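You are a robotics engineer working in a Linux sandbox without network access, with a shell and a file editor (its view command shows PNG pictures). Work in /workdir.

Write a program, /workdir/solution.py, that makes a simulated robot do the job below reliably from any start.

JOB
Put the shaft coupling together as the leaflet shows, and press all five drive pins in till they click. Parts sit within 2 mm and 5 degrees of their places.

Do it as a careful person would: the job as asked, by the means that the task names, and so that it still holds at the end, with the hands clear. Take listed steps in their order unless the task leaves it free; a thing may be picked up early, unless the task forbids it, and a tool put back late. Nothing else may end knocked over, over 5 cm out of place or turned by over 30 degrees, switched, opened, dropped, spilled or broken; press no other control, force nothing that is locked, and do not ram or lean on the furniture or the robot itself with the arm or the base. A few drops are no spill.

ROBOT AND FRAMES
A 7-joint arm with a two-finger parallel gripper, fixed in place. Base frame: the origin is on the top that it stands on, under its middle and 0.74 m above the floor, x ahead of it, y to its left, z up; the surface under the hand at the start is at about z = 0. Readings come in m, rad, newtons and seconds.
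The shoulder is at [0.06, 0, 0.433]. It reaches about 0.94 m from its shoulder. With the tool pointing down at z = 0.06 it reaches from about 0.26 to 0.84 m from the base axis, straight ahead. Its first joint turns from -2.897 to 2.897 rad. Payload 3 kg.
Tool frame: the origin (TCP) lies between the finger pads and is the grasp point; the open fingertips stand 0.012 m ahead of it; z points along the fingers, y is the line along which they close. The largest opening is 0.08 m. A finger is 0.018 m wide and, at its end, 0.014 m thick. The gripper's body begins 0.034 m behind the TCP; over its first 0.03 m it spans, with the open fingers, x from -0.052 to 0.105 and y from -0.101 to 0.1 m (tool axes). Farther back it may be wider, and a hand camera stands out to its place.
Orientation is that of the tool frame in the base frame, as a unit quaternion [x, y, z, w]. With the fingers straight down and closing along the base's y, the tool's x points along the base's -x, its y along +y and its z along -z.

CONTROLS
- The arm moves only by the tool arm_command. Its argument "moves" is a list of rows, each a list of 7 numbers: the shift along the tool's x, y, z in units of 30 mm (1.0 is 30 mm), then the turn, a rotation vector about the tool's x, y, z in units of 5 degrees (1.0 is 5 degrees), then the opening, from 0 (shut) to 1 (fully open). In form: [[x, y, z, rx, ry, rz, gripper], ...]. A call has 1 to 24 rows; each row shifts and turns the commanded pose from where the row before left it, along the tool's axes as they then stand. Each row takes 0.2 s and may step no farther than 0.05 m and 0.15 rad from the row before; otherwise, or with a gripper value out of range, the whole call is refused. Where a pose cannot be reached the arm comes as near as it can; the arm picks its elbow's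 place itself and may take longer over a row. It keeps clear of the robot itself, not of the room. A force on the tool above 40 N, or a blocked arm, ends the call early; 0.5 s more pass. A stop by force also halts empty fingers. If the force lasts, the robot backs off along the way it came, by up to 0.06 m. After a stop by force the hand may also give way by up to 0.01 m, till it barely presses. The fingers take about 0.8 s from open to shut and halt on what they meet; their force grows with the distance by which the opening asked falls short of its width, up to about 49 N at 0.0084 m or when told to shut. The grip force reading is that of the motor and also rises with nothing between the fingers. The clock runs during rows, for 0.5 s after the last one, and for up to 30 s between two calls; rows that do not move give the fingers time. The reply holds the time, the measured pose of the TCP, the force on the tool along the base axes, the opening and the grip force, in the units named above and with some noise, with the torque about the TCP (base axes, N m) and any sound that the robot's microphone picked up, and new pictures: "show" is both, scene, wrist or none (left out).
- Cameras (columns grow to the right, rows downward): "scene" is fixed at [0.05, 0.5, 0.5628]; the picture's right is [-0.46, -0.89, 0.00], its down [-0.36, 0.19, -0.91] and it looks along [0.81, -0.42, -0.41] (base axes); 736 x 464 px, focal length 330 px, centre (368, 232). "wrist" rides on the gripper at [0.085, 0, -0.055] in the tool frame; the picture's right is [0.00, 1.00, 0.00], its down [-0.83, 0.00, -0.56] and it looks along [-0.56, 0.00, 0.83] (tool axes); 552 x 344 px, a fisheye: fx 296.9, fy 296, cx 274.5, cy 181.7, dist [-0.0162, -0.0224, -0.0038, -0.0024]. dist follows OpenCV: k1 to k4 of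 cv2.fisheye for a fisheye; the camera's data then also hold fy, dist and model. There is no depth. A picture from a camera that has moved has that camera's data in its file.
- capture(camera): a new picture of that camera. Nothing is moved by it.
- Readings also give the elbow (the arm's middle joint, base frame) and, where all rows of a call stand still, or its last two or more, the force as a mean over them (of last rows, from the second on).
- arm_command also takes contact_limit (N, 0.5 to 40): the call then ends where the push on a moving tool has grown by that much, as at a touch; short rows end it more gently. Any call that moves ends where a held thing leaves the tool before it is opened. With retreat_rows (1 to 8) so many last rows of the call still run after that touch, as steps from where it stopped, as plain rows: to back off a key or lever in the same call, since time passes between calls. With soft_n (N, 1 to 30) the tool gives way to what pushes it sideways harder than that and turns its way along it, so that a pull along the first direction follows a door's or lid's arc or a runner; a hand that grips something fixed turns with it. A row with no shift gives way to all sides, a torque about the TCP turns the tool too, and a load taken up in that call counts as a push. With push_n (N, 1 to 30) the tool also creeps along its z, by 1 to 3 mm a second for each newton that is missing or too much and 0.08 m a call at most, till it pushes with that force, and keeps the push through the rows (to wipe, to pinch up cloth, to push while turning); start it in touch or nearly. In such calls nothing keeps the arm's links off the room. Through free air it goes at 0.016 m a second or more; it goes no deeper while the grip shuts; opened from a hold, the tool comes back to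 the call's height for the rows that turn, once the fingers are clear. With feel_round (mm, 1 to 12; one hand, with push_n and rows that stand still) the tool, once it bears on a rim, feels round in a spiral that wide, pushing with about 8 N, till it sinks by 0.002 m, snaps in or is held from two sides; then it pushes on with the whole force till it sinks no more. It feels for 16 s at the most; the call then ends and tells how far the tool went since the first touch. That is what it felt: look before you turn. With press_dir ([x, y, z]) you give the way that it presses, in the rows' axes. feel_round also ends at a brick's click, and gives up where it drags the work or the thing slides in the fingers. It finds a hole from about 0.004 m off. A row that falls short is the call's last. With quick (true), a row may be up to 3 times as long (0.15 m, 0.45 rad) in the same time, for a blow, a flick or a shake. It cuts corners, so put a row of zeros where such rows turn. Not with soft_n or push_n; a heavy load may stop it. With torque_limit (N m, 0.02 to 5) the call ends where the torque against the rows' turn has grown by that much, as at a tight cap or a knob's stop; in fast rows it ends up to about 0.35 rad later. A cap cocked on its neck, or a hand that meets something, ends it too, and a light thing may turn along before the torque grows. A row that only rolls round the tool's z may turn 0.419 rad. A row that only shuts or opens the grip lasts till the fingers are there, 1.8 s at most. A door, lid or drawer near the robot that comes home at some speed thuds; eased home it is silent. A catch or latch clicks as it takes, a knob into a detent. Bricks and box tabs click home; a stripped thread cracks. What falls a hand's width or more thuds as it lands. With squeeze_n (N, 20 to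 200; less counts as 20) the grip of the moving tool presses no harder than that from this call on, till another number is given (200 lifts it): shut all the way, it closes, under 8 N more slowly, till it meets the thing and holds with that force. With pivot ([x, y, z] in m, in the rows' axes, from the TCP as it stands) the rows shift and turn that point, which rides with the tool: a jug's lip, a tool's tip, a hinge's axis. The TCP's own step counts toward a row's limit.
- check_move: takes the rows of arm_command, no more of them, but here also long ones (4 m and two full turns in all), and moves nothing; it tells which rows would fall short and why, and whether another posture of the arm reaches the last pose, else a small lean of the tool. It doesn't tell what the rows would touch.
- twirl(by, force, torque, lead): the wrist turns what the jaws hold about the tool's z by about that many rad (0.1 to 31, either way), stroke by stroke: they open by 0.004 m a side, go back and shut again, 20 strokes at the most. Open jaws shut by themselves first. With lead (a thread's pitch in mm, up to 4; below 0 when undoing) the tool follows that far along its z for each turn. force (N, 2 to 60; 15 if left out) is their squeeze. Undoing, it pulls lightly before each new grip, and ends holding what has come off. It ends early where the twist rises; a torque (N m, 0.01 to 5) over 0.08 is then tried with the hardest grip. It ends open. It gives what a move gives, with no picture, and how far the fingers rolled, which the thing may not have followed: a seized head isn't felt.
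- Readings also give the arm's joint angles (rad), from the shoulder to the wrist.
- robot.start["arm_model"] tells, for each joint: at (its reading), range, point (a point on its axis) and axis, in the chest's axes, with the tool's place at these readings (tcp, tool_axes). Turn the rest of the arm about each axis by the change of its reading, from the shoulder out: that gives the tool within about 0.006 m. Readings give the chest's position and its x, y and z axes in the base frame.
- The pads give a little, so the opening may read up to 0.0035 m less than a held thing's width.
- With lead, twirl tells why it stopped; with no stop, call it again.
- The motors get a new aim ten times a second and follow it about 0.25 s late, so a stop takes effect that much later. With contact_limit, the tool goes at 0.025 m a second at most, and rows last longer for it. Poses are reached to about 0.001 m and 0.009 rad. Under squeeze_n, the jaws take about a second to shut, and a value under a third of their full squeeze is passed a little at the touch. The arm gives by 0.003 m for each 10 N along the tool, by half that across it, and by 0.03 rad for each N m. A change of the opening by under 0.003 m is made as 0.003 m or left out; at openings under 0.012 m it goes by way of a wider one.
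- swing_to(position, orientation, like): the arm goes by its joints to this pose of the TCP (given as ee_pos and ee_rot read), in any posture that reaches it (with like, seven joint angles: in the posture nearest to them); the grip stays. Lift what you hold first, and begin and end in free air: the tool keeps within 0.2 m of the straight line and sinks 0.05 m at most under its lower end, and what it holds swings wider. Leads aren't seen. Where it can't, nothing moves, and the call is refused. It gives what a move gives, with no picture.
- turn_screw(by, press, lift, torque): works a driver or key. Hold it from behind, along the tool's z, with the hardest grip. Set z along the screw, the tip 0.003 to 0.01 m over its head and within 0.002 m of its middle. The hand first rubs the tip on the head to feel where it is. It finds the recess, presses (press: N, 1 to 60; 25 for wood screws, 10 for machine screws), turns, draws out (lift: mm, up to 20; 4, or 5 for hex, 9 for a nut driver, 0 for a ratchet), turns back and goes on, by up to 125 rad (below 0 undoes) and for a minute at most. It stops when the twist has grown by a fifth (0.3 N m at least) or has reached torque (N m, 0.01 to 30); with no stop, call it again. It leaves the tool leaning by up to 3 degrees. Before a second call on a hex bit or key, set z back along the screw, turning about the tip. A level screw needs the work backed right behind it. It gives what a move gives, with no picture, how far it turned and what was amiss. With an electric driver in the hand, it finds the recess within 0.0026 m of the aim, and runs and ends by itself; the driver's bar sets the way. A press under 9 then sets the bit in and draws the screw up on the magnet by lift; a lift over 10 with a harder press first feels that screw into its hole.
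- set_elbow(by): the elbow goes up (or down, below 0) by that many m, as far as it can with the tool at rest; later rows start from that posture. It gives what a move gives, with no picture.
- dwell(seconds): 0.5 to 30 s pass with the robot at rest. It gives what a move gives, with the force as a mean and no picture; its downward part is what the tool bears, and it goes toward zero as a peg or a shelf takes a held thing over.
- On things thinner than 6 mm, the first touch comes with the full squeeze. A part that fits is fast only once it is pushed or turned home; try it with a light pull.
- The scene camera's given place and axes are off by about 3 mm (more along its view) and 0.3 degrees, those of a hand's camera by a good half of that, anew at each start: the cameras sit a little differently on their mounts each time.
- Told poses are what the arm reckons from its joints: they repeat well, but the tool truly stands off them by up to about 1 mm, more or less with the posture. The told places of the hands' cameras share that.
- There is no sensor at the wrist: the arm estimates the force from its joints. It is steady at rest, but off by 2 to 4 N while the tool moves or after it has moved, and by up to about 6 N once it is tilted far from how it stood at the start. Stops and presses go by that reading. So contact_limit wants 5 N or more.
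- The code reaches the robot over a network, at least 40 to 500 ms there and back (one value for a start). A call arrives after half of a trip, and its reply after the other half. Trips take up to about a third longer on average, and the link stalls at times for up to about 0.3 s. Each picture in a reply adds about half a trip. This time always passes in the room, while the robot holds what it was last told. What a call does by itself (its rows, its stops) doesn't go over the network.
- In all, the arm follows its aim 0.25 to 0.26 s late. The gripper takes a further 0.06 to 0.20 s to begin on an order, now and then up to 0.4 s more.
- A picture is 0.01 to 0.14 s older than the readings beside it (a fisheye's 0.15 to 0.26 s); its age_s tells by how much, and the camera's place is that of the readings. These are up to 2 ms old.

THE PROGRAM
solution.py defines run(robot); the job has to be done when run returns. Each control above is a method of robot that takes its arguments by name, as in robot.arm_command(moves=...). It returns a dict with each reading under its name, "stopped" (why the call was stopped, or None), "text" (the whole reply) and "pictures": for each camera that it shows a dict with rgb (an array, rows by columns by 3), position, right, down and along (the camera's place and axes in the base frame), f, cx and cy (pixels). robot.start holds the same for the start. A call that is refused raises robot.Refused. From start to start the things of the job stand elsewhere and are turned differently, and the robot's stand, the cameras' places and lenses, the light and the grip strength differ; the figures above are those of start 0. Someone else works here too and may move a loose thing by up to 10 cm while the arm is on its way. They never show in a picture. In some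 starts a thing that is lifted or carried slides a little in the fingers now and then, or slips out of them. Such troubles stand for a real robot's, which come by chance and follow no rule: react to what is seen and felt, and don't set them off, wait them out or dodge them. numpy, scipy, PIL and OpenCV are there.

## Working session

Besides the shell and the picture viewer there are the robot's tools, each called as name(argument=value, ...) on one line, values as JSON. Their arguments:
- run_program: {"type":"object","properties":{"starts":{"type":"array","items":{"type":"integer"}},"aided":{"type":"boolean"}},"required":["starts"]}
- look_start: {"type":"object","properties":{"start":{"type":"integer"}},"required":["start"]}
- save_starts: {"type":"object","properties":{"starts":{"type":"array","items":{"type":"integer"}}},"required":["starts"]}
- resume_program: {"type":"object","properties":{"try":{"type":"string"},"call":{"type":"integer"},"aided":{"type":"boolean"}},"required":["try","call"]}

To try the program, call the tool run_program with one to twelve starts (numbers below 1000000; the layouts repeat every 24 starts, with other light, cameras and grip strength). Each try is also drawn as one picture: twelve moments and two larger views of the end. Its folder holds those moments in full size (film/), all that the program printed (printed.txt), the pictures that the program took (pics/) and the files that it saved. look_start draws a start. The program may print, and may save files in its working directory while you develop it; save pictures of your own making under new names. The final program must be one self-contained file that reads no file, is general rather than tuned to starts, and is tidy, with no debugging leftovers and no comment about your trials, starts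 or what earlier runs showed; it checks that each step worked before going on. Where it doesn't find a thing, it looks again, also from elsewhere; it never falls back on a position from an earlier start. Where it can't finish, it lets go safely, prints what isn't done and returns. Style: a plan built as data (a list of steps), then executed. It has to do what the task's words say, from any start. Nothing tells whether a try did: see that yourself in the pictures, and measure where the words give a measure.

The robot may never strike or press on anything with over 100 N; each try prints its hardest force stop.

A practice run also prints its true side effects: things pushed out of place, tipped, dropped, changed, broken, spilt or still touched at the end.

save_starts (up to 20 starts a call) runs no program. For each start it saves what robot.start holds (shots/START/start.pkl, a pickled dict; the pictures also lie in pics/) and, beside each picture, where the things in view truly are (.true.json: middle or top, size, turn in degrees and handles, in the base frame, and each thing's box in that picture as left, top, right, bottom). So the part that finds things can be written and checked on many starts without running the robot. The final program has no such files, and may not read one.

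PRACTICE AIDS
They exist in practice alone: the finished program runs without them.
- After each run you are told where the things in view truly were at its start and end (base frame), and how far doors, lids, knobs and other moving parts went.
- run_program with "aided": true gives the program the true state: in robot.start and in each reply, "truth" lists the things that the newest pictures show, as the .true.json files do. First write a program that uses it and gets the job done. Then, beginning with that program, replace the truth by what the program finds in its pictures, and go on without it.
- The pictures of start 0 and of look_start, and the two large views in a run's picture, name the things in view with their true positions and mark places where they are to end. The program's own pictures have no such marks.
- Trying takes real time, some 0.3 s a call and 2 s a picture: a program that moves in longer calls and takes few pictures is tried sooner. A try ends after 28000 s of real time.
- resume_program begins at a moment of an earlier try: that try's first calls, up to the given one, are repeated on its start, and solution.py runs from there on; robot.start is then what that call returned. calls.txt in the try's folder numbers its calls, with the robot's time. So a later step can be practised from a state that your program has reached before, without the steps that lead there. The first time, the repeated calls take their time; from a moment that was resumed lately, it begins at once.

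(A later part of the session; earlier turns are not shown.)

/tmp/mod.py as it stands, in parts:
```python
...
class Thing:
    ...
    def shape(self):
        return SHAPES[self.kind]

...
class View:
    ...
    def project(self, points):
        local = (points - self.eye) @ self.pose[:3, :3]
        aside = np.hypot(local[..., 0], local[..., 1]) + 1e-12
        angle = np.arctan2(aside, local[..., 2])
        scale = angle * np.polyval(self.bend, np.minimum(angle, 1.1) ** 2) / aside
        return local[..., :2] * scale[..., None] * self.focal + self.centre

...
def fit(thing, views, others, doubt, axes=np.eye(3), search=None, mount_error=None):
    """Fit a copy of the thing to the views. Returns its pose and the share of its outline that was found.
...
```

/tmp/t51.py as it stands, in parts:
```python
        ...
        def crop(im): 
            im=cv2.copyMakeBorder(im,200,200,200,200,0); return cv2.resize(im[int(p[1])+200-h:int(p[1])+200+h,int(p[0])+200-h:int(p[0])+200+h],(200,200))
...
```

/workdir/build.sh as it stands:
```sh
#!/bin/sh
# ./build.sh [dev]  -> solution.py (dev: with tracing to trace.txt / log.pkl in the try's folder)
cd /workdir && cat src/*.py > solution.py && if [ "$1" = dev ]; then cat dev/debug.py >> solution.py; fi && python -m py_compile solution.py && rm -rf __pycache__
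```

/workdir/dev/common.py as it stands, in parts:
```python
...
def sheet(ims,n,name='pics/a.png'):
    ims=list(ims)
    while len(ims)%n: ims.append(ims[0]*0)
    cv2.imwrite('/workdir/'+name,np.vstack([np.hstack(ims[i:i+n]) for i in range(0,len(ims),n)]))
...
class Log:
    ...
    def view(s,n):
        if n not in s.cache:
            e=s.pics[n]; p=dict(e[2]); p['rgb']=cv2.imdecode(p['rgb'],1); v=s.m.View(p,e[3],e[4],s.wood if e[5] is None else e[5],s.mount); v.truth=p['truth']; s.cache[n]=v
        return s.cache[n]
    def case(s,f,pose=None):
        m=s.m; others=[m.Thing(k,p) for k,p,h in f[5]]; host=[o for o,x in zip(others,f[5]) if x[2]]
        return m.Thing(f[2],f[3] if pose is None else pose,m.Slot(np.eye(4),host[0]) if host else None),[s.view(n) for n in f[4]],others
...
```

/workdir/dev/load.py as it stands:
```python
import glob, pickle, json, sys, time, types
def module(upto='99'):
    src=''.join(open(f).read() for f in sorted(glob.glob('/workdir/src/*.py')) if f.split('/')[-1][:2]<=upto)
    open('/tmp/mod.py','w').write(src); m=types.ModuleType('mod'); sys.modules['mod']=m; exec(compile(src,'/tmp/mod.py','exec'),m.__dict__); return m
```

```bash
cd /workdir && sed -n '/STEP 12/,/STEP 13/p' runs/060_start212/trace.txt | cut -c1-180 | grep -v "vias\|swing posture"; echo; echo 207; sed -n '/STEP 3/,$p' runs/060_start207/trace.txt | grep -v "vias\|swing posture" | head -90 | cut -c1-220
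```

```text
[705] STEP 12 set pin 2 into its hole
[705] PLAN w18 pin at [318.83 187.88   7.8 ] -> alloy2 cost 3.3 (1.0,1.2) tilts 35,-49 q [ 0.89  0.51  0.01  2.61 -1.37  0.62 -0.04] [ 1.33  0.29 -0.05  2.6  -2.48  0.64 -3.33] 0.5
[714]   fit_level pin v71 sup 1.00 d [ 0.52 -0.22  0.08] r [-0.   -0.    1.79]  
[714]   fit_level pin v71 sup 1.00 d [0.44 0.57 0.07] r [-0.   -0.    0.46]  
[714]   fit_level pin v71 sup 0.45 d [ 0.44 -0.16 -0.06] r [-0.   -0.    1.57]  
[725]   pick True 0.0168
[735]   measure_grip pin v72 sup 0.92 d [-0.16  0.82  0.06] r [-0.   -0.27  0.  ]  
[735]   measure_grip pin v72 sup 0.92 d [-0.27  0.83  0.17] r [-0.   -0.89  0.  ]  
[735]   fit_level alloy v72 sup 0.99 d [0.46 0.81 0.43] r [-0.    0.   -0.41]  
[740] FAULT pin from seat [ 0.49  0.59 31.28] depth 0.01
[742] !! SETBACK in insert dropped on purpose
[787] map 2s steel(0.277,0.473) block(0.430,0.210) pinL(0.463,0.390) pinL(0.466,0.423) pinL(0.456,0.467) posts 14 leaflet True
[809] map 4s steel(0.277,0.473) block(0.430,0.210) pinL(0.466,0.422) pinL(0.463,0.390) pinL(0.455,0.468) posts 28 leaflet True
[823]   fit_level alloy v86 sup 0.88 d [-0.61 -0.63 -0.24] r [ 0. -0.  0.]  
[823]   fit_level alloy v86 sup 0.88 d [-0.   -0.03 -0.05] r [ 0.   -0.    0.04]  
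[823]   fit_seated pin v85 sup 0.82 d [-0.18 -1.66 -1.19] r [ 6.75  2.01 -0.12]  
[823]   stock pin [2]
[823] map 4s steel(0.276,0.472) block(0.430,0.210) pinL(0.466,0.422) pinL(0.463,0.390) pinL(0.455,0.468) posts 28 leaflet True
[823] PLAN w18 pin at [248.86 442.37  73.47] -> alloy2 cost 0.0 (0.0,0.0) tilts 0,0 q [ 1.17  0.29  0.    2.46  0.    0.39 -2.74] [ 1.17  0.29  0.    2.46  0.    0.39 -2.74] 0.1s
[834]   fit_seated pin v87 sup 0.85 d [ 0.64 -2.42  6.81] r [8.28 0.71 0.06]  
[834]   pick False 0.0283
[834] PLAN w18 pin at [249.5  439.96  80.28] -> alloy2 cost 0.2 (0.1,0.0) tilts 4,0 q [ 1.04  0.25  0.12  2.57  0.2   0.2  -2.77] [ 1.17  0.29  0.    2.46  0.    0.39 -2.74] 0.1s
[838]   fit_seated pin v88 sup 0.80 d [ 0.27 -0.19  0.03] r [ 1.96 -0.5   0.  ]  
[849]     arm_command STOP stopped in row 6: the held thing left the tool [] F [0.6, 0.1, -0.5] at [250.  437.1 143.1]
[849] !! SETBACK in pick the arm was stopped: stopped in row 6: the held thing left the tool; the commanded pose is now the measured one
[894] map 3s steel(0.216,0.418) block(0.429,0.210) pinL(0.463,0.390) pinL(0.455,0.468) pinL(0.465,0.423) posts 23 leaflet True
[919] map 4s steel(0.216,0.418) block(0.429,0.210) pinL(0.463,0.391) pinL(0.466,0.423) pinL(0.455,0.468) posts 30 leaflet True
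[934]   fit_level alloy v102 sup 0.68 d [ 0.13 -0.56 -0.13] r [ 0.  0. -0.]  
[934]   fit_level alloy v102 sup 0.85 d [ 0.05 -0.04 -0.12] r [0.   0.   1.85]  
[934]   fit_seated pin v101 sup 0.77 d [-1.31 -0.36  1.84] r [-0.46 -0.4  -0.01]  
[934]   stock pin [2]
[934] map 4s steel(0.217,0.417) block(0.429,0.210) pinL(0.463,0.391) pinL(0.466,0.423) pinL(0.455,0.468) posts 30 leaflet True
[934] PLAN w18 pin at [186.69 390.09  73.22] -> alloy2 cost 0.6 (0.3,0.3) tilts -0,-0 q [ 1.26  0.16  0.    2.69  0.    0.29 -2.56] [ 1.26  0.16  0.    2.69  0.    0.29 -2.56] 0.1s
[943]   fit_seated pin v103 sup 0.81 d [-0.07  0.42  1.81] r [-0.76 -1.44  0.01]  
[943]   fit_level steel v103 sup 0.00 d [0. 0. 0.] r [0. 0. 0.]  
[956]   pick True 0.0168
[958]   measure_grip pin v104 sup 0.93 d [0.22 0.15 0.68] r [-0.    0.33  0.  ]  
[958]   measure_grip pin v104 sup 0.93 d [0.09 0.15 0.81] r [-0.    0.52  0.  ]  
[958]   fit_level alloy v104 sup 0.95 d [-0.1  -0.46 -0.3 ] r [0.   0.   0.18]  
[967]   insert True way 10.0 off [ 0.23 -0.02  0.43] F [-1.2, 0.0, 2.9]
[974]   fit_seated pin v105 sup 0.73 d [0.15 0.09 1.46] r [ 0.06 -0.75  0.01]  
[974] STEP 13 press pin 2 till it clicks

207
[58] STEP 3 put bush 1 into a pocket
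[58] PLAN w22 bush at [340.23 441.46  10.05] -> steel0 cost 1.6 (0.0,0.9) tilts 15,15 q [ 1.01  0.71  0.    2.   -0.02  0.69 -0.03] [ 0.95  0.31 -0.    2.61  0.    0.48  0.  ] 3.9s
[78]   fit_level bush v11 sup 0.93 d [-1.09 -0.38  0.06] r [ 0. -0.  0.]  
[78]   fit_level bush v11 sup 0.93 d [-0.39  1.39  0.08] r [ 0. -0.  0.]  
[87]   pick True 0.0205
[90]   measure_grip bush v12 sup 0.95 d [ 0.14  0.55 -0.57] r [-0.   -0.14 -0.  ]  
[90]   measure_grip bush v12 sup 0.97 d [ 0.68  0.58 -1.02] r [ 0.   -0.96  0.  ]  
[90]   fit_level steel v12 sup 0.09 d [-2.77  1.76  0.03] r [-0.    0.   -0.61]  
[136] map 4s steel(0.197,0.235) alloy(0.305,0.071) block(0.430,0.059) plug(0.433,0.320) bush(0.108,0.517) bush(0.294,0.673) bush(0.412,0.395) bush(0.329,0.506) bush(0.500,0.621) pinL(0.393,-0.133) pinL(0.460,0.248) pinL(
[154]   fit_level steel v21 sup 0.63 d [-1.13  0.35 -0.12] r [0. 0. 0.]  
[154]   fit_level steel v21 sup 0.93 d [0.04 0.02 0.02] r [ 0.   -0.    0.34]  
[154]   stock bush []
[154] map 4s steel(0.195,0.235) alloy(0.305,0.071) block(0.430,0.059) plug(0.433,0.320) bush(0.108,0.517) bush(0.294,0.673) bush(0.412,0.395) bush(0.329,0.506) bush(0.500,0.621) pinL(0.393,-0.133) pinL(0.460,0.248) pinL(
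[154] PLAN w22 bush at [412.32 394.68  10.05] -> steel0 cost 1.8 (0.0,0.8) tilts 30,30 q [ 0.85  0.87  0.    1.67 -0.01  1.12 -0.02] [ 1.    0.35 -0.    2.55  0.01  0.76  0.  ] 2.5s
[171]   fit_level bush v22 sup 0.77 d [-0.6   1.04  0.03] r [ 0. -0. -0.]  
[171]   fit_level bush v22 sup 0.77 d [-0.26  1.27  0.03] r [ 0. -0. -0.]  
[171]   ANY REST bush v22 sup 0.77 [412.06 395.97  10.08] [-0. -0.  1.]
[180]   pick True 0.0209
[183]   measure_grip bush v23 sup 0.96 d [ 0.23  0.36 -0.27] r [0.   0.08 0.  ]  
[183]   measure_grip bush v23 sup 0.95 d [ 0.69  0.37 -0.62] r [ 0.   -0.04  0.  ]  
[183]   fit_level steel v23 sup 0.91 d [0.11 0.17 0.16] r [-0.   -0.    0.08]  
[185] FAULT bush from seat [ 4.33  7.72 46.23] depth 0.016
[187] !! SETBACK in insert dropped on purpose
[226] map 4s steel(0.196,0.235) alloy(0.306,0.072) block(0.430,0.060) plug(0.435,0.321) bush(0.293,0.672) bush(0.329,0.507) bush(0.106,0.518) bush(0.498,0.616) pinL(0.529,-0.071) pinL(0.393,-0.133) pinL(0.459,0.247) pinL
[250] map 7s steel(0.196,0.235) alloy(0.306,0.072) block(0.430,0.060) plug(0.435,0.321) bush(0.106,0.518) bush(0.329,0.507) bush(0.294,0.673) bush(0.498,0.621) pinL(0.529,-0.071) pinL(0.459,0.247) pinL(0.393,-0.133) pinL
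[270]   fit_level steel v38 sup 0.87 d [-0.    0.08 -0.03] r [ 0. -0. -0.]  
[270]   fit_level steel v38 sup 0.87 d [ 0.01 -0.01  0.01] r [ 0.  -0.   0.3]  
[270]   fit_seated bush v37 sup 0.54 d [1.25 1.32 4.51] r [-0.59  0.84  0.  ]  
[270]   fit_seated bush v38 sup 0.27 d [-1.   -0.26  5.84] r [-0.14 -0.16 -0.  ]  
[270]   stock bush []
[270] map 7s steel(0.196,0.235) alloy(0.306,0.072) block(0.430,0.060) plug(0.435,0.321) bush(0.106,0.518) bush(0.329,0.507) bush(0.294,0.673) bush(0.498,0.621) pinL(0.529,-0.071) pinL(0.459,0.247) pinL(0.393,-0.133) pinL
[270]   ON TOP bush [0.23 0.26 0.06]
[270]   ON TOP bush [0.23 0.26 0.06]
[270] PLAN w22 bush at [226.23 258.51  56.08] -> steel1 cost 1.7 (0.0,0.9) tilts 30,30 q [ 1.01  0.35  0.    2.55 -0.03  0.76 -0.01] [ 1.18  0.33  0.04  2.59 -0.23  0.74 -0.08] 2.7s
[290]   fit_level bush v39 sup 0.54 d [ 0.82 -0.66 -0.44] r [-4.36  4.71 -0.09]  
[290]   fit_level bush v39 sup 0.54 d [ 0.82 -0.66 -0.44] r [-4.36  4.71 -0.09]  
[290]   ANY REST bush v39 sup 0.96 [226.72 257.83  52.62] [ 0.59  0.48 -0.65]
[290]   fit_level steel v39 sup 0.90 d [ 0.17 -0.28  0.04] r [-0.   -0.    0.21]  
[290]   pick False 0.0317
[290] PLAN w22 bush at [106.47 517.93  10.05] -> steel1 cost 1.8 (0.0,0.9) tilts 30,30 q [ 1.49  0.85  0.    1.72 -0.04  1.1  -0.04] [ 1.17  0.34  0.02  2.58 -0.12  0.75 -0.04] 2.6s
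[297]   fit_level bush v40 sup 0.82 d [-2.    0.71  0.14] r [ 0. -0.  0.]  
[297]   fit_level bush v40 sup 0.82 d [-0.2   0.61  0.14] r [ 0. -0.  0.]  
[306]   pick True 0.0209
[309]   measure_grip bush v41 sup 0.87 d [ 0.17  0.4  -0.39] r [0.   0.12 0.  ]  
[309]   measure_grip bush v41 sup 0.87 d [ 0.6   0.41 -0.72] r [0.   0.11 0.  ]  
[309]   fit_level steel v41 sup 0.94 d [-0.31  0.12  0.16] r [-0.   -0.   -0.26]  
[316]   insert True way 7.4 off [-0.06 -0.2   0.08] F [1.2, -0.4, 0.1]
[322]   fit_seated bush v42 sup 0.90 d [-0.13 -0.27  0.44] r [ 0.28 -0.09 -0.  ]  
[322] STEP 4 put bush 2 into a pocket
[322] PLAN w22 bush at [328.58 506.99  10.05] -> steel0 cost 1.8 (0.0,0.9) tilts 30,30 q [ 1.08  0.99 -0.    1.44  0.02  1.24  0.02] [ 0.99  0.35 -0.    2.55  0.01  0.77  0.  ] 1.6s
[328]   fit_level bush v43 sup 0.77 d [ 0.32 -0.08  0.  ] r [ 0. -0. -0.]  
[328]   fit_level bush v43 sup 0.77 d [0.46 1.46 0.01] r [ 0. -0. -0.]  
[328]   ANY REST bush v43 sup 0.76 [329.05 508.46  10.06] [-0. -0.  1.]
[338]   pick True 0.0209
[343]   measure_grip bush v44 sup 0.93 d [ 0.09  0.39 -0.88] r [0.   0.06 0.  ]  
[343]   measure_grip bush v44 sup 0.93 d [ 0.7   0.41 -1.37] r [ 0.   -0.26  0.  ]  
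[343]   fit_level steel v44 sup 0.90 d [ 0.24 -0.07 -0.02] r [-0.   -0.    0.22]  
[349]     arm_command STOP stopped in row 1: the force on the tool passed its limit at 40 N (the readings are from after the stop) [] F [2.7, -0.5, 1.8] at [229.  261.7  77.1]
[349] !! SETBACK in insert the arm was stopped: stopped in row 1: the force on the tool passed its limit at 40 N (the readings are from after the stop); the commanded pose is now the measured one
[397] map 3s steel(0.196,0.235) alloy(0.305,0.071) block(0.430,0.060) plug(0.433,0.323) bush(0.234,0.474) bush(0.296,0.671) bush(0.502,0.619) pinL(0.393,-0.133) pinL(0.392,0.261) pinL(0.459,0.247) pinL(0.530,-0.071) pinL
[419] map 6s steel(0.196,0.235) alloy(0.305,0.071) block(0.430,0.060) plug(0.433,0.323) bush(0.295,0.673) bush(0.234,0.474) bush(0.501,0.619) pinL(0.393,-0.133) pinL(0.392,0.261) pinL(0.459,0.247) pinL(0.529,-0.071) pinL
[439]   fit_level steel v58 sup 0.77 d [-2.08 -1.94 -0.46] r [-0. -0. -0.]  
[439]   fit_level steel v58 sup 0.80 d [ 0.03 -0.12 -0.2 ] r [ 0.   -0.    0.24]  
[439]   fit_seated bush v57 sup 0.50 d [1.54 0.32 3.62] r [-0.09  0.84 -0.01]  
[439]   fit_seated bush v58 sup 0.42 d [-0.87 -0.59  5.16] r [ 0.33 -0.3   0.  ]  
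[439]   stock bush []
[439] map 7s steel(0.194,0.233) alloy(0.305,0.071) block(0.430,0.060) plug(0.433,0.323) bush(0.295,0.673) bush(0.234,0.474) bush(0.501,0.619) pinL(0.393,-0.133) pinL(0.392,0.261) pinL(0.459,0.247) pinL(0.529,-0.071) pinL
[439]   ON TOP bush [0.23 0.25 0.06]
[439]   ON TOP bush [0.23 0.25 0.06]
[439] PLAN w22 bush at [226.24 251.93  55.6 ] -> steel4 cost 2.6 (0.0,1.7) tilts 30,30 q [ 0.98  0.34 -0.01  2.57  0.07  0.75  0.03] [ 0.9   0.29 -0.02  2.68  0.07  0.7   0.01] 1.9s
[460]   fit_level bush v59 sup 0.47 d [ 0.24  2.93 -2.65] r [ 0.03 -2.83 -0.05]  
[460]   fit_level bush v59 sup 0.47 d [ 0.24  2.93 -2.65] r [ 0.03 -2.83 -0.05]  
[460]   ANY REST bush v59 sup 0.96 [224.77 254.49  52.08] [ 0.57  0.42 -0.7 ]
[460]   fit_level steel v59 sup 0.91 d [ 0.04 -0.74  0.27] r [-0.   -0.   -0.19]  
[460]   pick False 0.0324
[460] PLAN w22 bush at [234.11 473.84  10.05] -> steel0 cost 1.7 (0.0,0.9) tilts 30,30 q [ 1.22  0.82  0.    1.79 -0.    1.06 -0.  ] [ 0.99  0.35 -0.    2.56  0.02  0.76  0.01] 2.0s
[466]   fit_level bush v60 sup 0.77 d [-1.52  2.17  0.05] r [ 0. -0.  0.]  
[466]   fit_level bush v60 sup 0.77 d [-1.46  1.13  0.05] r [ 0. -0.  0.]  
[466]   ANY REST bush v60 sup 0.78 [232.66 474.98  10.1 ] [-0. -0.  1.]
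[475]   pick True 0.0209
[478]   measure_grip bush v61 sup 0.92 d [ 0.37  0.55 -0.06] r [0.   0.13 0.  ]  
[478]   measure_grip bush v61 sup 0.92 d [ 0.83  0.57 -0.4 ] r [0.   0.13 0.  ]  
[478]   fit_level steel v61 sup 0.90 d [-0.05  0.18  0.06] r [-0.   -0.    0.15]  
[486]     arm_command STOP stopped in row 5: TOUCH [] F [2.3, -1.0, 2.3] at [228.2 258.2  72.8]
[490]     arm_command STOP stopped in row 4: TOUCH [] F [2.8, 0.9, 0.0] at [227.2 257.3  74.2]
[495]     arm_command STOP stopped in row 5: TOUCH [] F [3.1, 0.8, 0.8] at [227.  256.8  74.8]
[500]     arm_command STOP stopped in row 5: TOUCH [] F [1.8, 2.0, 1.5] at [228.3 256.8  73.4]
[505]     arm_command STOP stopped in row 4: TOUCH [] F [1.8, 1.0, 0.4] at [228.5 257.8  73.3]
[507]   insert False way 8.0 off [-0.85 -0.68 22.04] F [2.0, 1.0, -2.0]
[509]   measure_grip bush v62 sup 0.43 d [0.12 0.53 0.53] r [ 0.   -0.01  0.  ]  
```

```bash
cd /workdir && echo 212; awk -F'[][]' '$2>838 && $2<856' runs/060_start212/all.txt | cut -c1-170; echo 216; awk -F'[][]' '$2>569 && $2<605' runs/060_start216/all.txt | cut -c1-170; echo 213; sed -n '/STEP 8/,$p' runs/060_start213/trace.txt | grep -v "vias\|swing posture" | head -30 | cut -c1-170
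```

```text
212
[838.4] arm_command 1 {'show': 'wrist'} at [250.3 430.2 187.3] F [-0.7, 0.7, -0.7] T [-0.07, -0.07, -0.1] o 0.0345 q [ 1.05  0.25  0.12  2.57  0.19  0.2  -2.76] 
[841.4] arm_command 4 {'contact_limit': 12} at [249.  436.3 142.4] F [-0.2, 1.0, 0.0] T [-0.32, -0.02, 0.2] o 0.0345 q [ 1.03  0.4   0.15  2.53  0.27  0.05 -2.85] 
[843.8] arm_command 3 {'contact_limit': 12} at [249.9 436.1 105.5] F [-0.6, 0.6, 0.1] T [-0.05, -0.08, -0.04] o 0.0345 q [ 0.99  0.52  0.18  2.5   0.26 -0.03 -2.85] 
[845.0] arm_command 1 {'contact_limit': 12} at [250.  435.9 100.5] F [0.2, -0.2, 0.1] T [0.03, -0.23, 0.12] o 0.0345 q [ 0.99  0.54  0.18  2.49  0.26 -0.05 -2.85] 
[846.9] arm_command 3 {} at [250.  435.9 100.6] F [0.3, 0.1, 0.2] T [0.04, -0.23, 0.13] o 0.0168 q [ 0.99  0.54  0.18  2.49  0.26 -0.06 -2.85] 
[849.3] arm_command 6 {} at [250.  437.1 143.1] F [0.6, 0.1, -0.5] T [-0.21, 0.06, 0.21] o 0.0 q [ 1.    0.4   0.17  2.54  0.24  0.04 -2.82] stopped in row 6: the held th
[851.2] arm_command 3 {} at [250.1 437.2 143.3] F [0.2, -0.6, -0.7] T [-0.14, -0.01, 0.17] o 0.034 q [ 1.    0.4   0.17  2.54  0.24  0.04 -2.82] 
[853.0] arm_command 4 {} at [250.  436.8 173.2] F [-0.6, 0.6, -1.7] T [-0.11, -0.13, 0.0] o 0.034 q [ 1.    0.3   0.17  2.56  0.22  0.12 -2.8 ] 
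[855.1] arm_command 3 {} at [250.1 436.9 173.1] F [-0.5, 0.7, -1.8] T [-0.12, -0.15, 0.0] o 0.08 q [ 1.    0.3   0.17  2.56  0.22  0.12 -2.8 ] 
216
[571.1] arm_command 4 {'contact_limit': 12} at [763.2 136.8 132.5] F [1.0, 0.4, -1.0] T [0.04, -0.06, 0.29] o 0.0168 q [ 0.09  0.92  0.    1.52  1.01  0.8  -2.07] 
[572.8] arm_command 6 {} at [764.3 136.8 106.3] F [-1.3, 0.3, -0.8] T [0.04, -0.11, 0.12] o 0.0168 q [ 0.08  0.98  0.01  1.48  1.02  0.77 -2.1 ] 
[573.6] arm_command 1 {'contact_limit': 12} at [764.  137.4 103.1] F [-0.9, 0.0, -1.8] T [0.03, -0.24, -0.06] o 0.0168 q [ 0.08  0.99  0.02  1.47  1.02  0.78 -2.09] 
[576.0] arm_command 9 {'contact_limit': 10} at [763.8 136.7  91.5] F [-1.2, -2.1, -1.5] T [0.28, -0.24, 0.06] o 0.0168 q [ 0.07  1.01  0.02  1.45  1.02  0.77 -2.1 ] 
[577.5] arm_command 3 {} at [763.8 136.7  91.5] F [-1.4, -2.1, -1.2] T [0.31, -0.24, 0.06] o 0.0276 q [ 0.07  1.02  0.02  1.45  1.02  0.77 -2.1 ] 
[579.3] arm_command 6 {} at [763.4 136.2 133. ] F [0.4, -2.2, -0.7] T [0.17, -0.13, -0.04] o 0.0276 q [ 0.08  0.92  0.02  1.52  0.99  0.79 -2.07] 
[580.7] arm_command 4 {} at [758.8 108.9 168.2] F [-0.4, 1.3, -1.3] T [0.0, -0.04, -0.07] o 0.0276 q [ 0.07  0.83 -0.03  1.58  0.99  0.85 -2.08] 
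[583.0] swing_to 0 {} at [766.3 143.4 181. ] F [-3.2, -1.3, -2.0] T [0.06, -0.46, 0.02] o 0.0276 q [ 0.18  0.84  0.02  1.45 -0.02  0.85 -1.71] 
[583.8] arm_command 1 {'show': 'wrist'} at [766.3 143.2 181. ] F [-3.4, -1.5, -1.9] T [0.05, -0.49, 0.06] o 0.0276 q [ 0.18  0.84  0.02  1.45 -0.02  0.85 -1.71] 
[586.3] arm_command 3 {'contact_limit': 12} at [767.6 143.8 136.3] F [-1.2, 1.4, -1.5] T [-0.34, -0.16, 0.22] o 0.0276 q [ 0.19  0.96  0.01  1.35 -0.04  0.89 -1.7 ] 
[588.3] arm_command 3 {'contact_limit': 12} at [768.4 143.8  99.7] F [-0.1, 1.3, -1.9] T [-0.28, -0.09, 0.24] o 0.0276 q [ 0.19  1.04  0.01  1.31 -0.04  0.85 -1.69] 
[589.1] arm_command 1 {'contact_limit': 12} at [768.6 143.9  94.1] F [0.0, 0.9, -2.0] T [-0.2, -0.11, 0.24] o 0.0276 q [ 0.19  1.05  0.02  1.3  -0.04  0.84 -1.68] 
[590.5] arm_command 3 {} at [768.4 143.8  94. ] F [-1.0, 0.0, -1.9] T [-0.1, -0.13, 0.27] o 0.0165 q [ 0.19  1.05  0.02  1.3  -0.04  0.84 -1.69] 
[592.3] arm_command 6 {} at [767.9 143.9 134.8] F [-1.7, -1.0, -6.1] T [0.06, -0.23, -0.21] o 0.0168 q [ 0.19  0.97  0.02  1.35 -0.05  0.89 -1.68] 
[593.6] arm_command 4 {} at [771.2 144.9 182.1] F [0.4, 0.1, -6.9] T [-0.14, -0.02, 0.0] o 0.0168 q [ 0.18  0.89  0.03  1.35 -0.05  0.95 -1.68] 
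[595.8] swing_to 0 {} at [796.6 179.6 181. ] F [0.5, -0.8, -3.1] T [-0.1, -0.15, 0.03] o 0.0168 q [ 0.25  0.98 -0.02  1.2   0.02  0.96 -2.73] 
[596.6] arm_command 1 {'show': 'wrist'} at [796.5 179.3 180.9] F [0.4, -0.8, -3.1] T [-0.11, -0.16, 0.04] o 0.0168 q [ 0.25  0.98 -0.02  1.2   0.02  0.96 -2.73] 
[598.1] arm_command 4 {} at [796.5 179.3 211.3] F [0.6, -1.0, -4.4] T [0.05, 0.08, 0.08] o 0.0168 q [ 0.25  0.93 -0.01  1.22  0.01  1.   -2.73] 
[601.7] swing_to 0 {} at [519.5 377.8  84.1] F [1.2, 1.3, -4.4] T [-0.16, -0.04, -0.01] o 0.0168 q [ 0.79  0.99  0.03  1.45 -0.49  1.29 -2.56] 
[604.1] arm_command 4 {'contact_limit': 12} at [520.5 356.   61.6] F [1.7, 0.2, -0.8] T [-0.16, 0.24, -0.1] o 0.0168 q [ 0.77  1.01  0.03  1.49 -0.51  1.25 -2.56] stopped
213
[568] STEP 8 put the plug into the bore
[568] PLAN w28 plug at [441.8   91.82  20.  ] -> steel0 cost 0.8 (0.0,0.3) tilts 15,15 q [0.23 0.46 0.   2.48 0.03 0.46 0.03] [ 0.15  0.6  -0.01  1.99  0.15  0.8   0.29] 
[573]   fit_level plug v64 sup 0.96 d [ 0.82 -1.84 -0.09] r [ 0.  0. -0.]  
[573]   fit_level plug v64 sup 0.96 d [ 1.21  1.59 -0.08] r [ 0.  0. -0.]  
[583]   pick True 0.0272
[588]   measure_grip plug v65 sup 0.83 d [ 0.41  0.42 -0.49] r [ 0.   -0.12  0.  ]  
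[588]   measure_grip plug v65 sup 0.91 d [-1.56  0.5   0.73] r [0.   3.68 0.  ]  
[588]   fit_level steel v65 sup 0.96 d [-0.3  -0.07 -0.04] r [-0.   0.  -0.2]  
[590] FAULT plug from seat [ 7.27 -1.36 59.75] depth 0.018
[592] !! SETBACK in insert dropped on purpose
[626] map 3s steel(0.594,0.094) alloy(0.281,-0.078) block(0.486,-0.145) pinL(0.350,0.047) pinL(0.482,0.425) pinL(0.466,0.179) pinL(0.553,-0.192) pinL(0.555,-0.144) posts 
[650] map 5s steel(0.594,0.094) alloy(0.281,-0.078) block(0.486,-0.145) pinL(0.350,0.047) pinL(0.481,0.424) pinL(0.466,0.179) pinL(0.553,-0.192) pinL(0.555,-0.144) posts 
[666]   fit_level steel v79 sup 0.74 d [-0.1   0.04 -0.2 ] r [-0.  0. -0.]  
[666]   fit_level steel v79 sup 0.74 d [ 0.01  0.01 -0.  ] r [-0.    0.    0.02]  
[666]   fit_seated plug v78 sup 0.68 d [-1.22 -0.22  4.54] r [ 0.4   0.27 -0.01]  
[666]   stock plug [0]
[666] map 6s steel(0.594,0.094) alloy(0.281,-0.078) block(0.486,-0.145) pinL(0.350,0.047) pinL(0.481,0.424) pinL(0.466,0.179) pinL(0.553,-0.192) pinL(0.555,-0.144) posts 
[666]   fit_seated plug v79 sup 0.29 d [0.79 1.34 3.65] r [-0.64  0.72  0.  ]  
[666] !! SETBACK in recover the plug doesn't show in its place
[708] map 3s steel(0.594,0.094) alloy(0.281,-0.079) block(0.485,-0.145) pinL(0.481,0.424) pinL(0.351,0.050) pinL(0.553,-0.191) pinL(0.466,0.179) pinL(0.555,-0.147) posts 
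[721]   fit_level steel v88 sup 0.95 d [-0.24  0.03  0.16] r [-0.  0. -0.]  
[721]   fit_level steel v88 sup 0.95 d [0.   0.   0.02] r [-0.   0.   0.3]  
[721]   fit_seated plug v87 sup 0.72 d [-1.88 -0.1   5.6 ] r [0.44 0.67 0.  ]  
[721]   stock plug [0]
[721] map 3s steel(0.594,0.094) alloy(0.281,-0.079) block(0.485,-0.145) pinL(0.481,0.424) pinL(0.351,0.050) pinL(0.553,-0.191) pinL(0.466,0.179) pinL(0.555,-0.147) posts 
[721]   fit_seated plug v88 sup 0.27 d [0.75 1.28 3.99] r [-0.69  0.68 -0.  ]  
[721] !! SETBACK in recover the plug doesn't show in its place
[757] map 3s steel(0.594,0.094) alloy(0.281,-0.077) block(0.486,-0.145) pinL(0.351,0.048) pinL(0.466,0.179) pinL(0.481,0.423) pinL(0.554,-0.194) pinL(0.554,-0.142) posts 
[786] map 6s steel(0.594,0.094) alloy(0.281,-0.077) block(0.486,-0.145) pinL(0.481,0.423) pinL(0.351,0.048) pinL(0.466,0.179) pinL(0.554,-0.194) pinL(0.554,-0.142) posts 
[806]   fit_level steel v103 sup 0.90 d [ 0.41 -0.02 -0.3 ] r [-0. -0. -0.]  
```

```bash
cd /workdir && cat > dev/crop.py <<'EOF'
"""python crop.py run:view:x,y,z ... -> pics/a.png"""
from common import *
m=module(); ims=[]; Ls={}
for a in sys.argv[1:]:
    run,ns,p=a.split(':'); L=Ls.setdefault(run,Log(m,run))
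    for n in map(int,ns.split(',')):
        v=L.view(n); c=v.project(np.array([list(map(float,p.split(',')))]))[0]; S=2; box=380
        im=cv2.resize(v.rgb[...,::-1].copy(),None,fx=S,fy=S,interpolation=cv2.INTER_CUBIC); c=(c*S).astype(int)
        x=np.clip(c[0]-box//2,0,im.shape[1]-box); y=np.clip(c[1]-box//2,0,im.shape[0]-box); im=im[y:y+box,x:x+box].copy(); cv2.putText(im,f'{run[-3:]} v{n}',(5,20),0,.7,(0,255,0),2); ims.append(im)
sheet(ims,4)
EOF
cd dev; export OMP_NUM_THREADS=1; python crop.py 060_start216:52,53,54,71,72,75,76:0.757,0.182,0.06 060_start212:88:0.276,0.472,0.06 060_start207:38,39,58,59:0.21,0.245,0.05
```

```text
(no output)
```

View /workdir/pics/a.png

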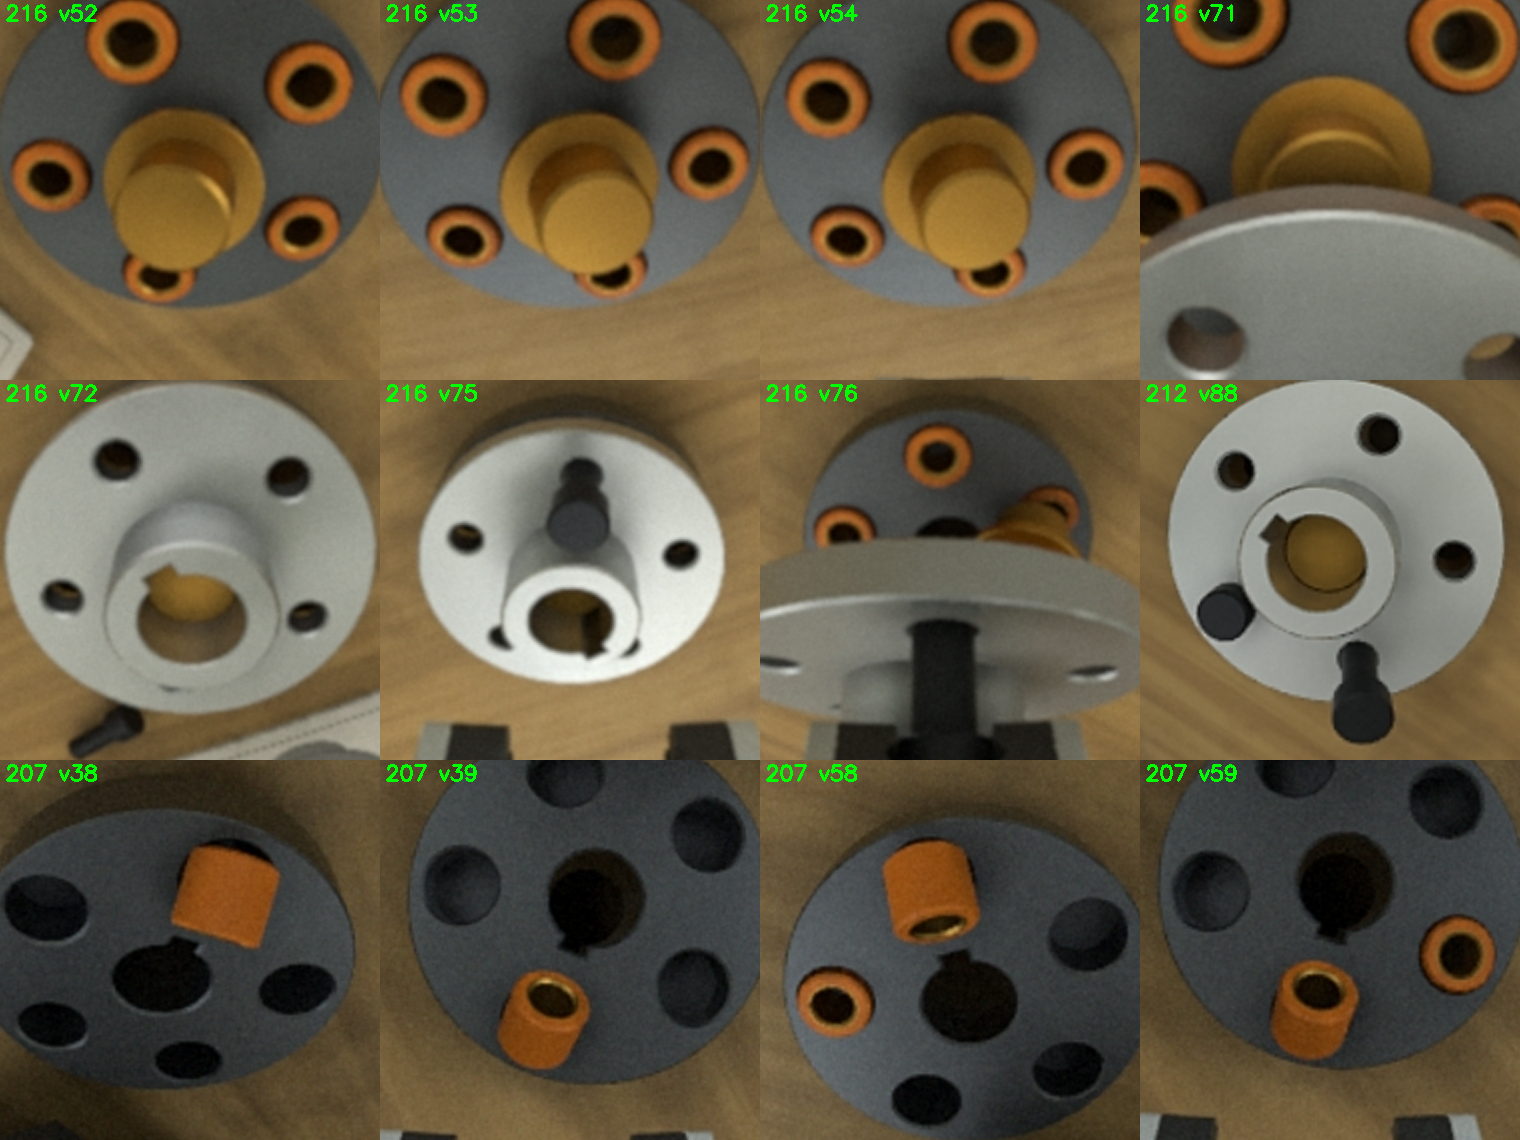

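```bash
cd /workdir && cat dev/resume.py; grep -n "heard" runs/060_start212/trace.txt | cut -c1-120; sed -n '/STEP 20/,$p' runs/060_start212/trace.txt | cut -c1-110; tail -22 runs/060_start212/calls.txt | head -12
cat > dev/t_mem.py <<'EOF'
from common import *
import tracemalloc,time
m=module(); L=Log(m,'060_start218'); worst={}
for f in L.fits:
    if f[8] is None: continue
    key=(f[1],f[2],tuple(np.round(f[8],3)))
    if key in worst: continue
    t,v,o=L.case(f); tracemalloc.start(); t0=time.time(); m.fit(t,v,o,f[6],f[7],f[8]); worst[key]=(tracemalloc.get_traced_memory()[1]/1e6,time.time()-t0); tracemalloc.stop()
for k,v in sorted(worst.items(),key=lambda x:-x[1][0])[:5]: print(k[:2],v)
EOF
cd dev; OMP_NUM_THREADS=1 python t_mem.py
grep -h "PLAN w18 pin" ../runs/0[3-6]*/trace.txt | awk '{gsub(/[][]/," "); if ($8>60 && $8<80) n++} END{print "picks from holes", n}'; ls ../runs/0[3-6]*/trace.txt | wc -l
```

```text
"""python dev/resume.py TRY STEP [ENDSTEP] [extra.py]: dev build that resumes; prints the call number"""
import sys,pickle,subprocess,glob
d=glob.glob(f'/workdir/runs/{sys.argv[1]}*')[0]; n=int(sys.argv[2]); end=int(sys.argv[3]) if sys.argv[3:] else 99
t=[e[2]['time'] for e in pickle.load(open(d+'/log.pkl','rb')) if e[:2]==('state',n)][0]
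call=min((abs(float(l.split()[1])-t),int(l.split()[0])) for l in open(d+'/calls.txt'))
subprocess.run(['./build.sh','dev'],cwd='/workdir')
open('/workdir/solution.py','a').write(f"\n_RESUME = ({d+'/log.pkl'!r}, {n}, {end})\n"+''.join(open(f).read() for f in sys.argv[4:]))
print(d.split('/')[-1],'call',call)
142:[700]     arm_command   ['heard: snap'] F [-1.0, -3.1, 12.8] at [239.2 488.   85.2]
192:[1000]     arm_command   ['heard: snap'] F [0.0, -1.9, 13.9] at [187.4 390.5  85.4]
232:[1243]     arm_command   ['heard: snap'] F [0.3, -3.5, 9.4] at [234.1 381.7  85.5]
249:[1318]     arm_command   ['heard: snap'] F [-1.6, -2.6, 11.4] at [256.  421.8  85.4]
275:[1452]     arm_command   ['heard: snap'] F [0.6, 1.4, 10.6] at [225.4 457.1  85.5]
[1458] STEP 20 look the coupling over
[1469]   fit_level pin v138 sup 1.00 d [-0.2  -0.05  0.12] r [ 0. -0. -0.]  
[1469]   fit_level pin v139 sup 1.00 d [-0.62  0.74  0.22] r [-0. -0.  0.]  
[1469]   fit_level pin v138 sup 1.00 d [ 0.1   0.34 -0.05] r [-0.  0.  0.]  
[1469]   fit_level pin v139 sup 1.00 d [0.09 0.26 0.07] r [-0. -0.  0.]  
[1469]   fit_level pin v138 sup 0.97 d [ 0.24  0.43 -0.06] r [-0.  0.  0.]  
[1469]   fit_level pin v139 sup 1.00 d [0.06 0.31 0.12] r [-0. -0. -0.]  
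[1469]   fit_level pin v138 sup 1.00 d [0.25 0.54 0.04] r [-0.  0.  0.]  
[1469]   fit_level pin v139 sup 1.00 d [0.07 0.22 0.11] r [-0. -0.  0.]  
[1469]   fit_level pin v138 sup 1.00 d [0.11 0.31 0.08] r [ 0. -0. -0.]  
[1469]   fit_level pin v139 sup 1.00 d [ 0.08 -0.    0.  ] r [ 0. -0. -0.]  
[1469] STEP 21 move clear
[1472] END cpu 120 real 1537
690 1433.7 s arm_command
691 1434.8 s arm_command
692 1436.7 s arm_command
693 1438.4 s arm_command
694 1440.2 s arm_command
695 1442.1 s arm_command
696 1443.8 s arm_command
697 1445.5 s arm_command
698 1447.2 s arm_command
699 1449.0 s arm_command
700 1450.7 s arm_command
701 1452.5 s arm_command
('measure_grip', 'alloy') (398.76236, 0.7323706150054932)
('fit_level', 'steel') (22.564081, 0.10778307914733887)
('fit_level', 'alloy') (16.898301, 0.09882521629333496)
('measure_grip', 'plug') (13.761896, 0.0776669979095459)
('measure_grip', 'bush') (13.358352, 0.06419181823730469)
picks from holes 27
61
```

```bash
cd /workdir; ls; ls dev; wc -l src/*.py; cat build.sh; md5sum solution.py dev/solution_053.py
```

```text
build.sh
dev
pics
runs
shots
solution.py
src
start0
base.py
bore_hook.py
cam.py
cold.py
cold138.py
cold155.py
common.py
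crop.py
debug.py
drop_alloy.py
faults.py
faults2.py
faults3.py
kin.py
last_pin.py
load.py
maps
mc_corner.py
mc_pin.py
misturn.py
mk_maps.py
peek_probe.py
pics.py
probe_low.py
probe_swing.py
resume.py
solution_030.py
solution_037.py
solution_047.py
solution_049.py
solution_053.py
solution_24of24.py
src_023
src_025
src_027
src_030
src_037
src_046
src_047
src_049
src_053
summ.py
t_bore.py
t_bore2.py
t_find.py
t_fit.py
t_grip.py
t_look.py
t_mem.py
t_plan.py
t_why.py
tr.sh
tuck.py
tune.py
x.py
x_press.py
   243 src/10_shapes.py
   102 src/20_view.py
   128 src/30_fit.py
   285 src/40_find.py
   159 src/50_arm.py
   530 src/60_plan.py
   730 src/70_job.py
  2177 total
#!/bin/sh
# ./build.sh [dev]  -> solution.py (dev: with tracing to trace.txt / log.pkl in the try's folder)
cd /workdir && cat src/*.py > solution.py && if [ "$1" = dev ]; then cat dev/debug.py >> solution.py; fi && python -m py_compile solution.py && rm -rf __pycache__
fff57db338ccf88fa8ad1e6dfa2a133d  solution.py
c3ca9501a261d58b42517b43bb06bc6d  dev/solution_053.py
```

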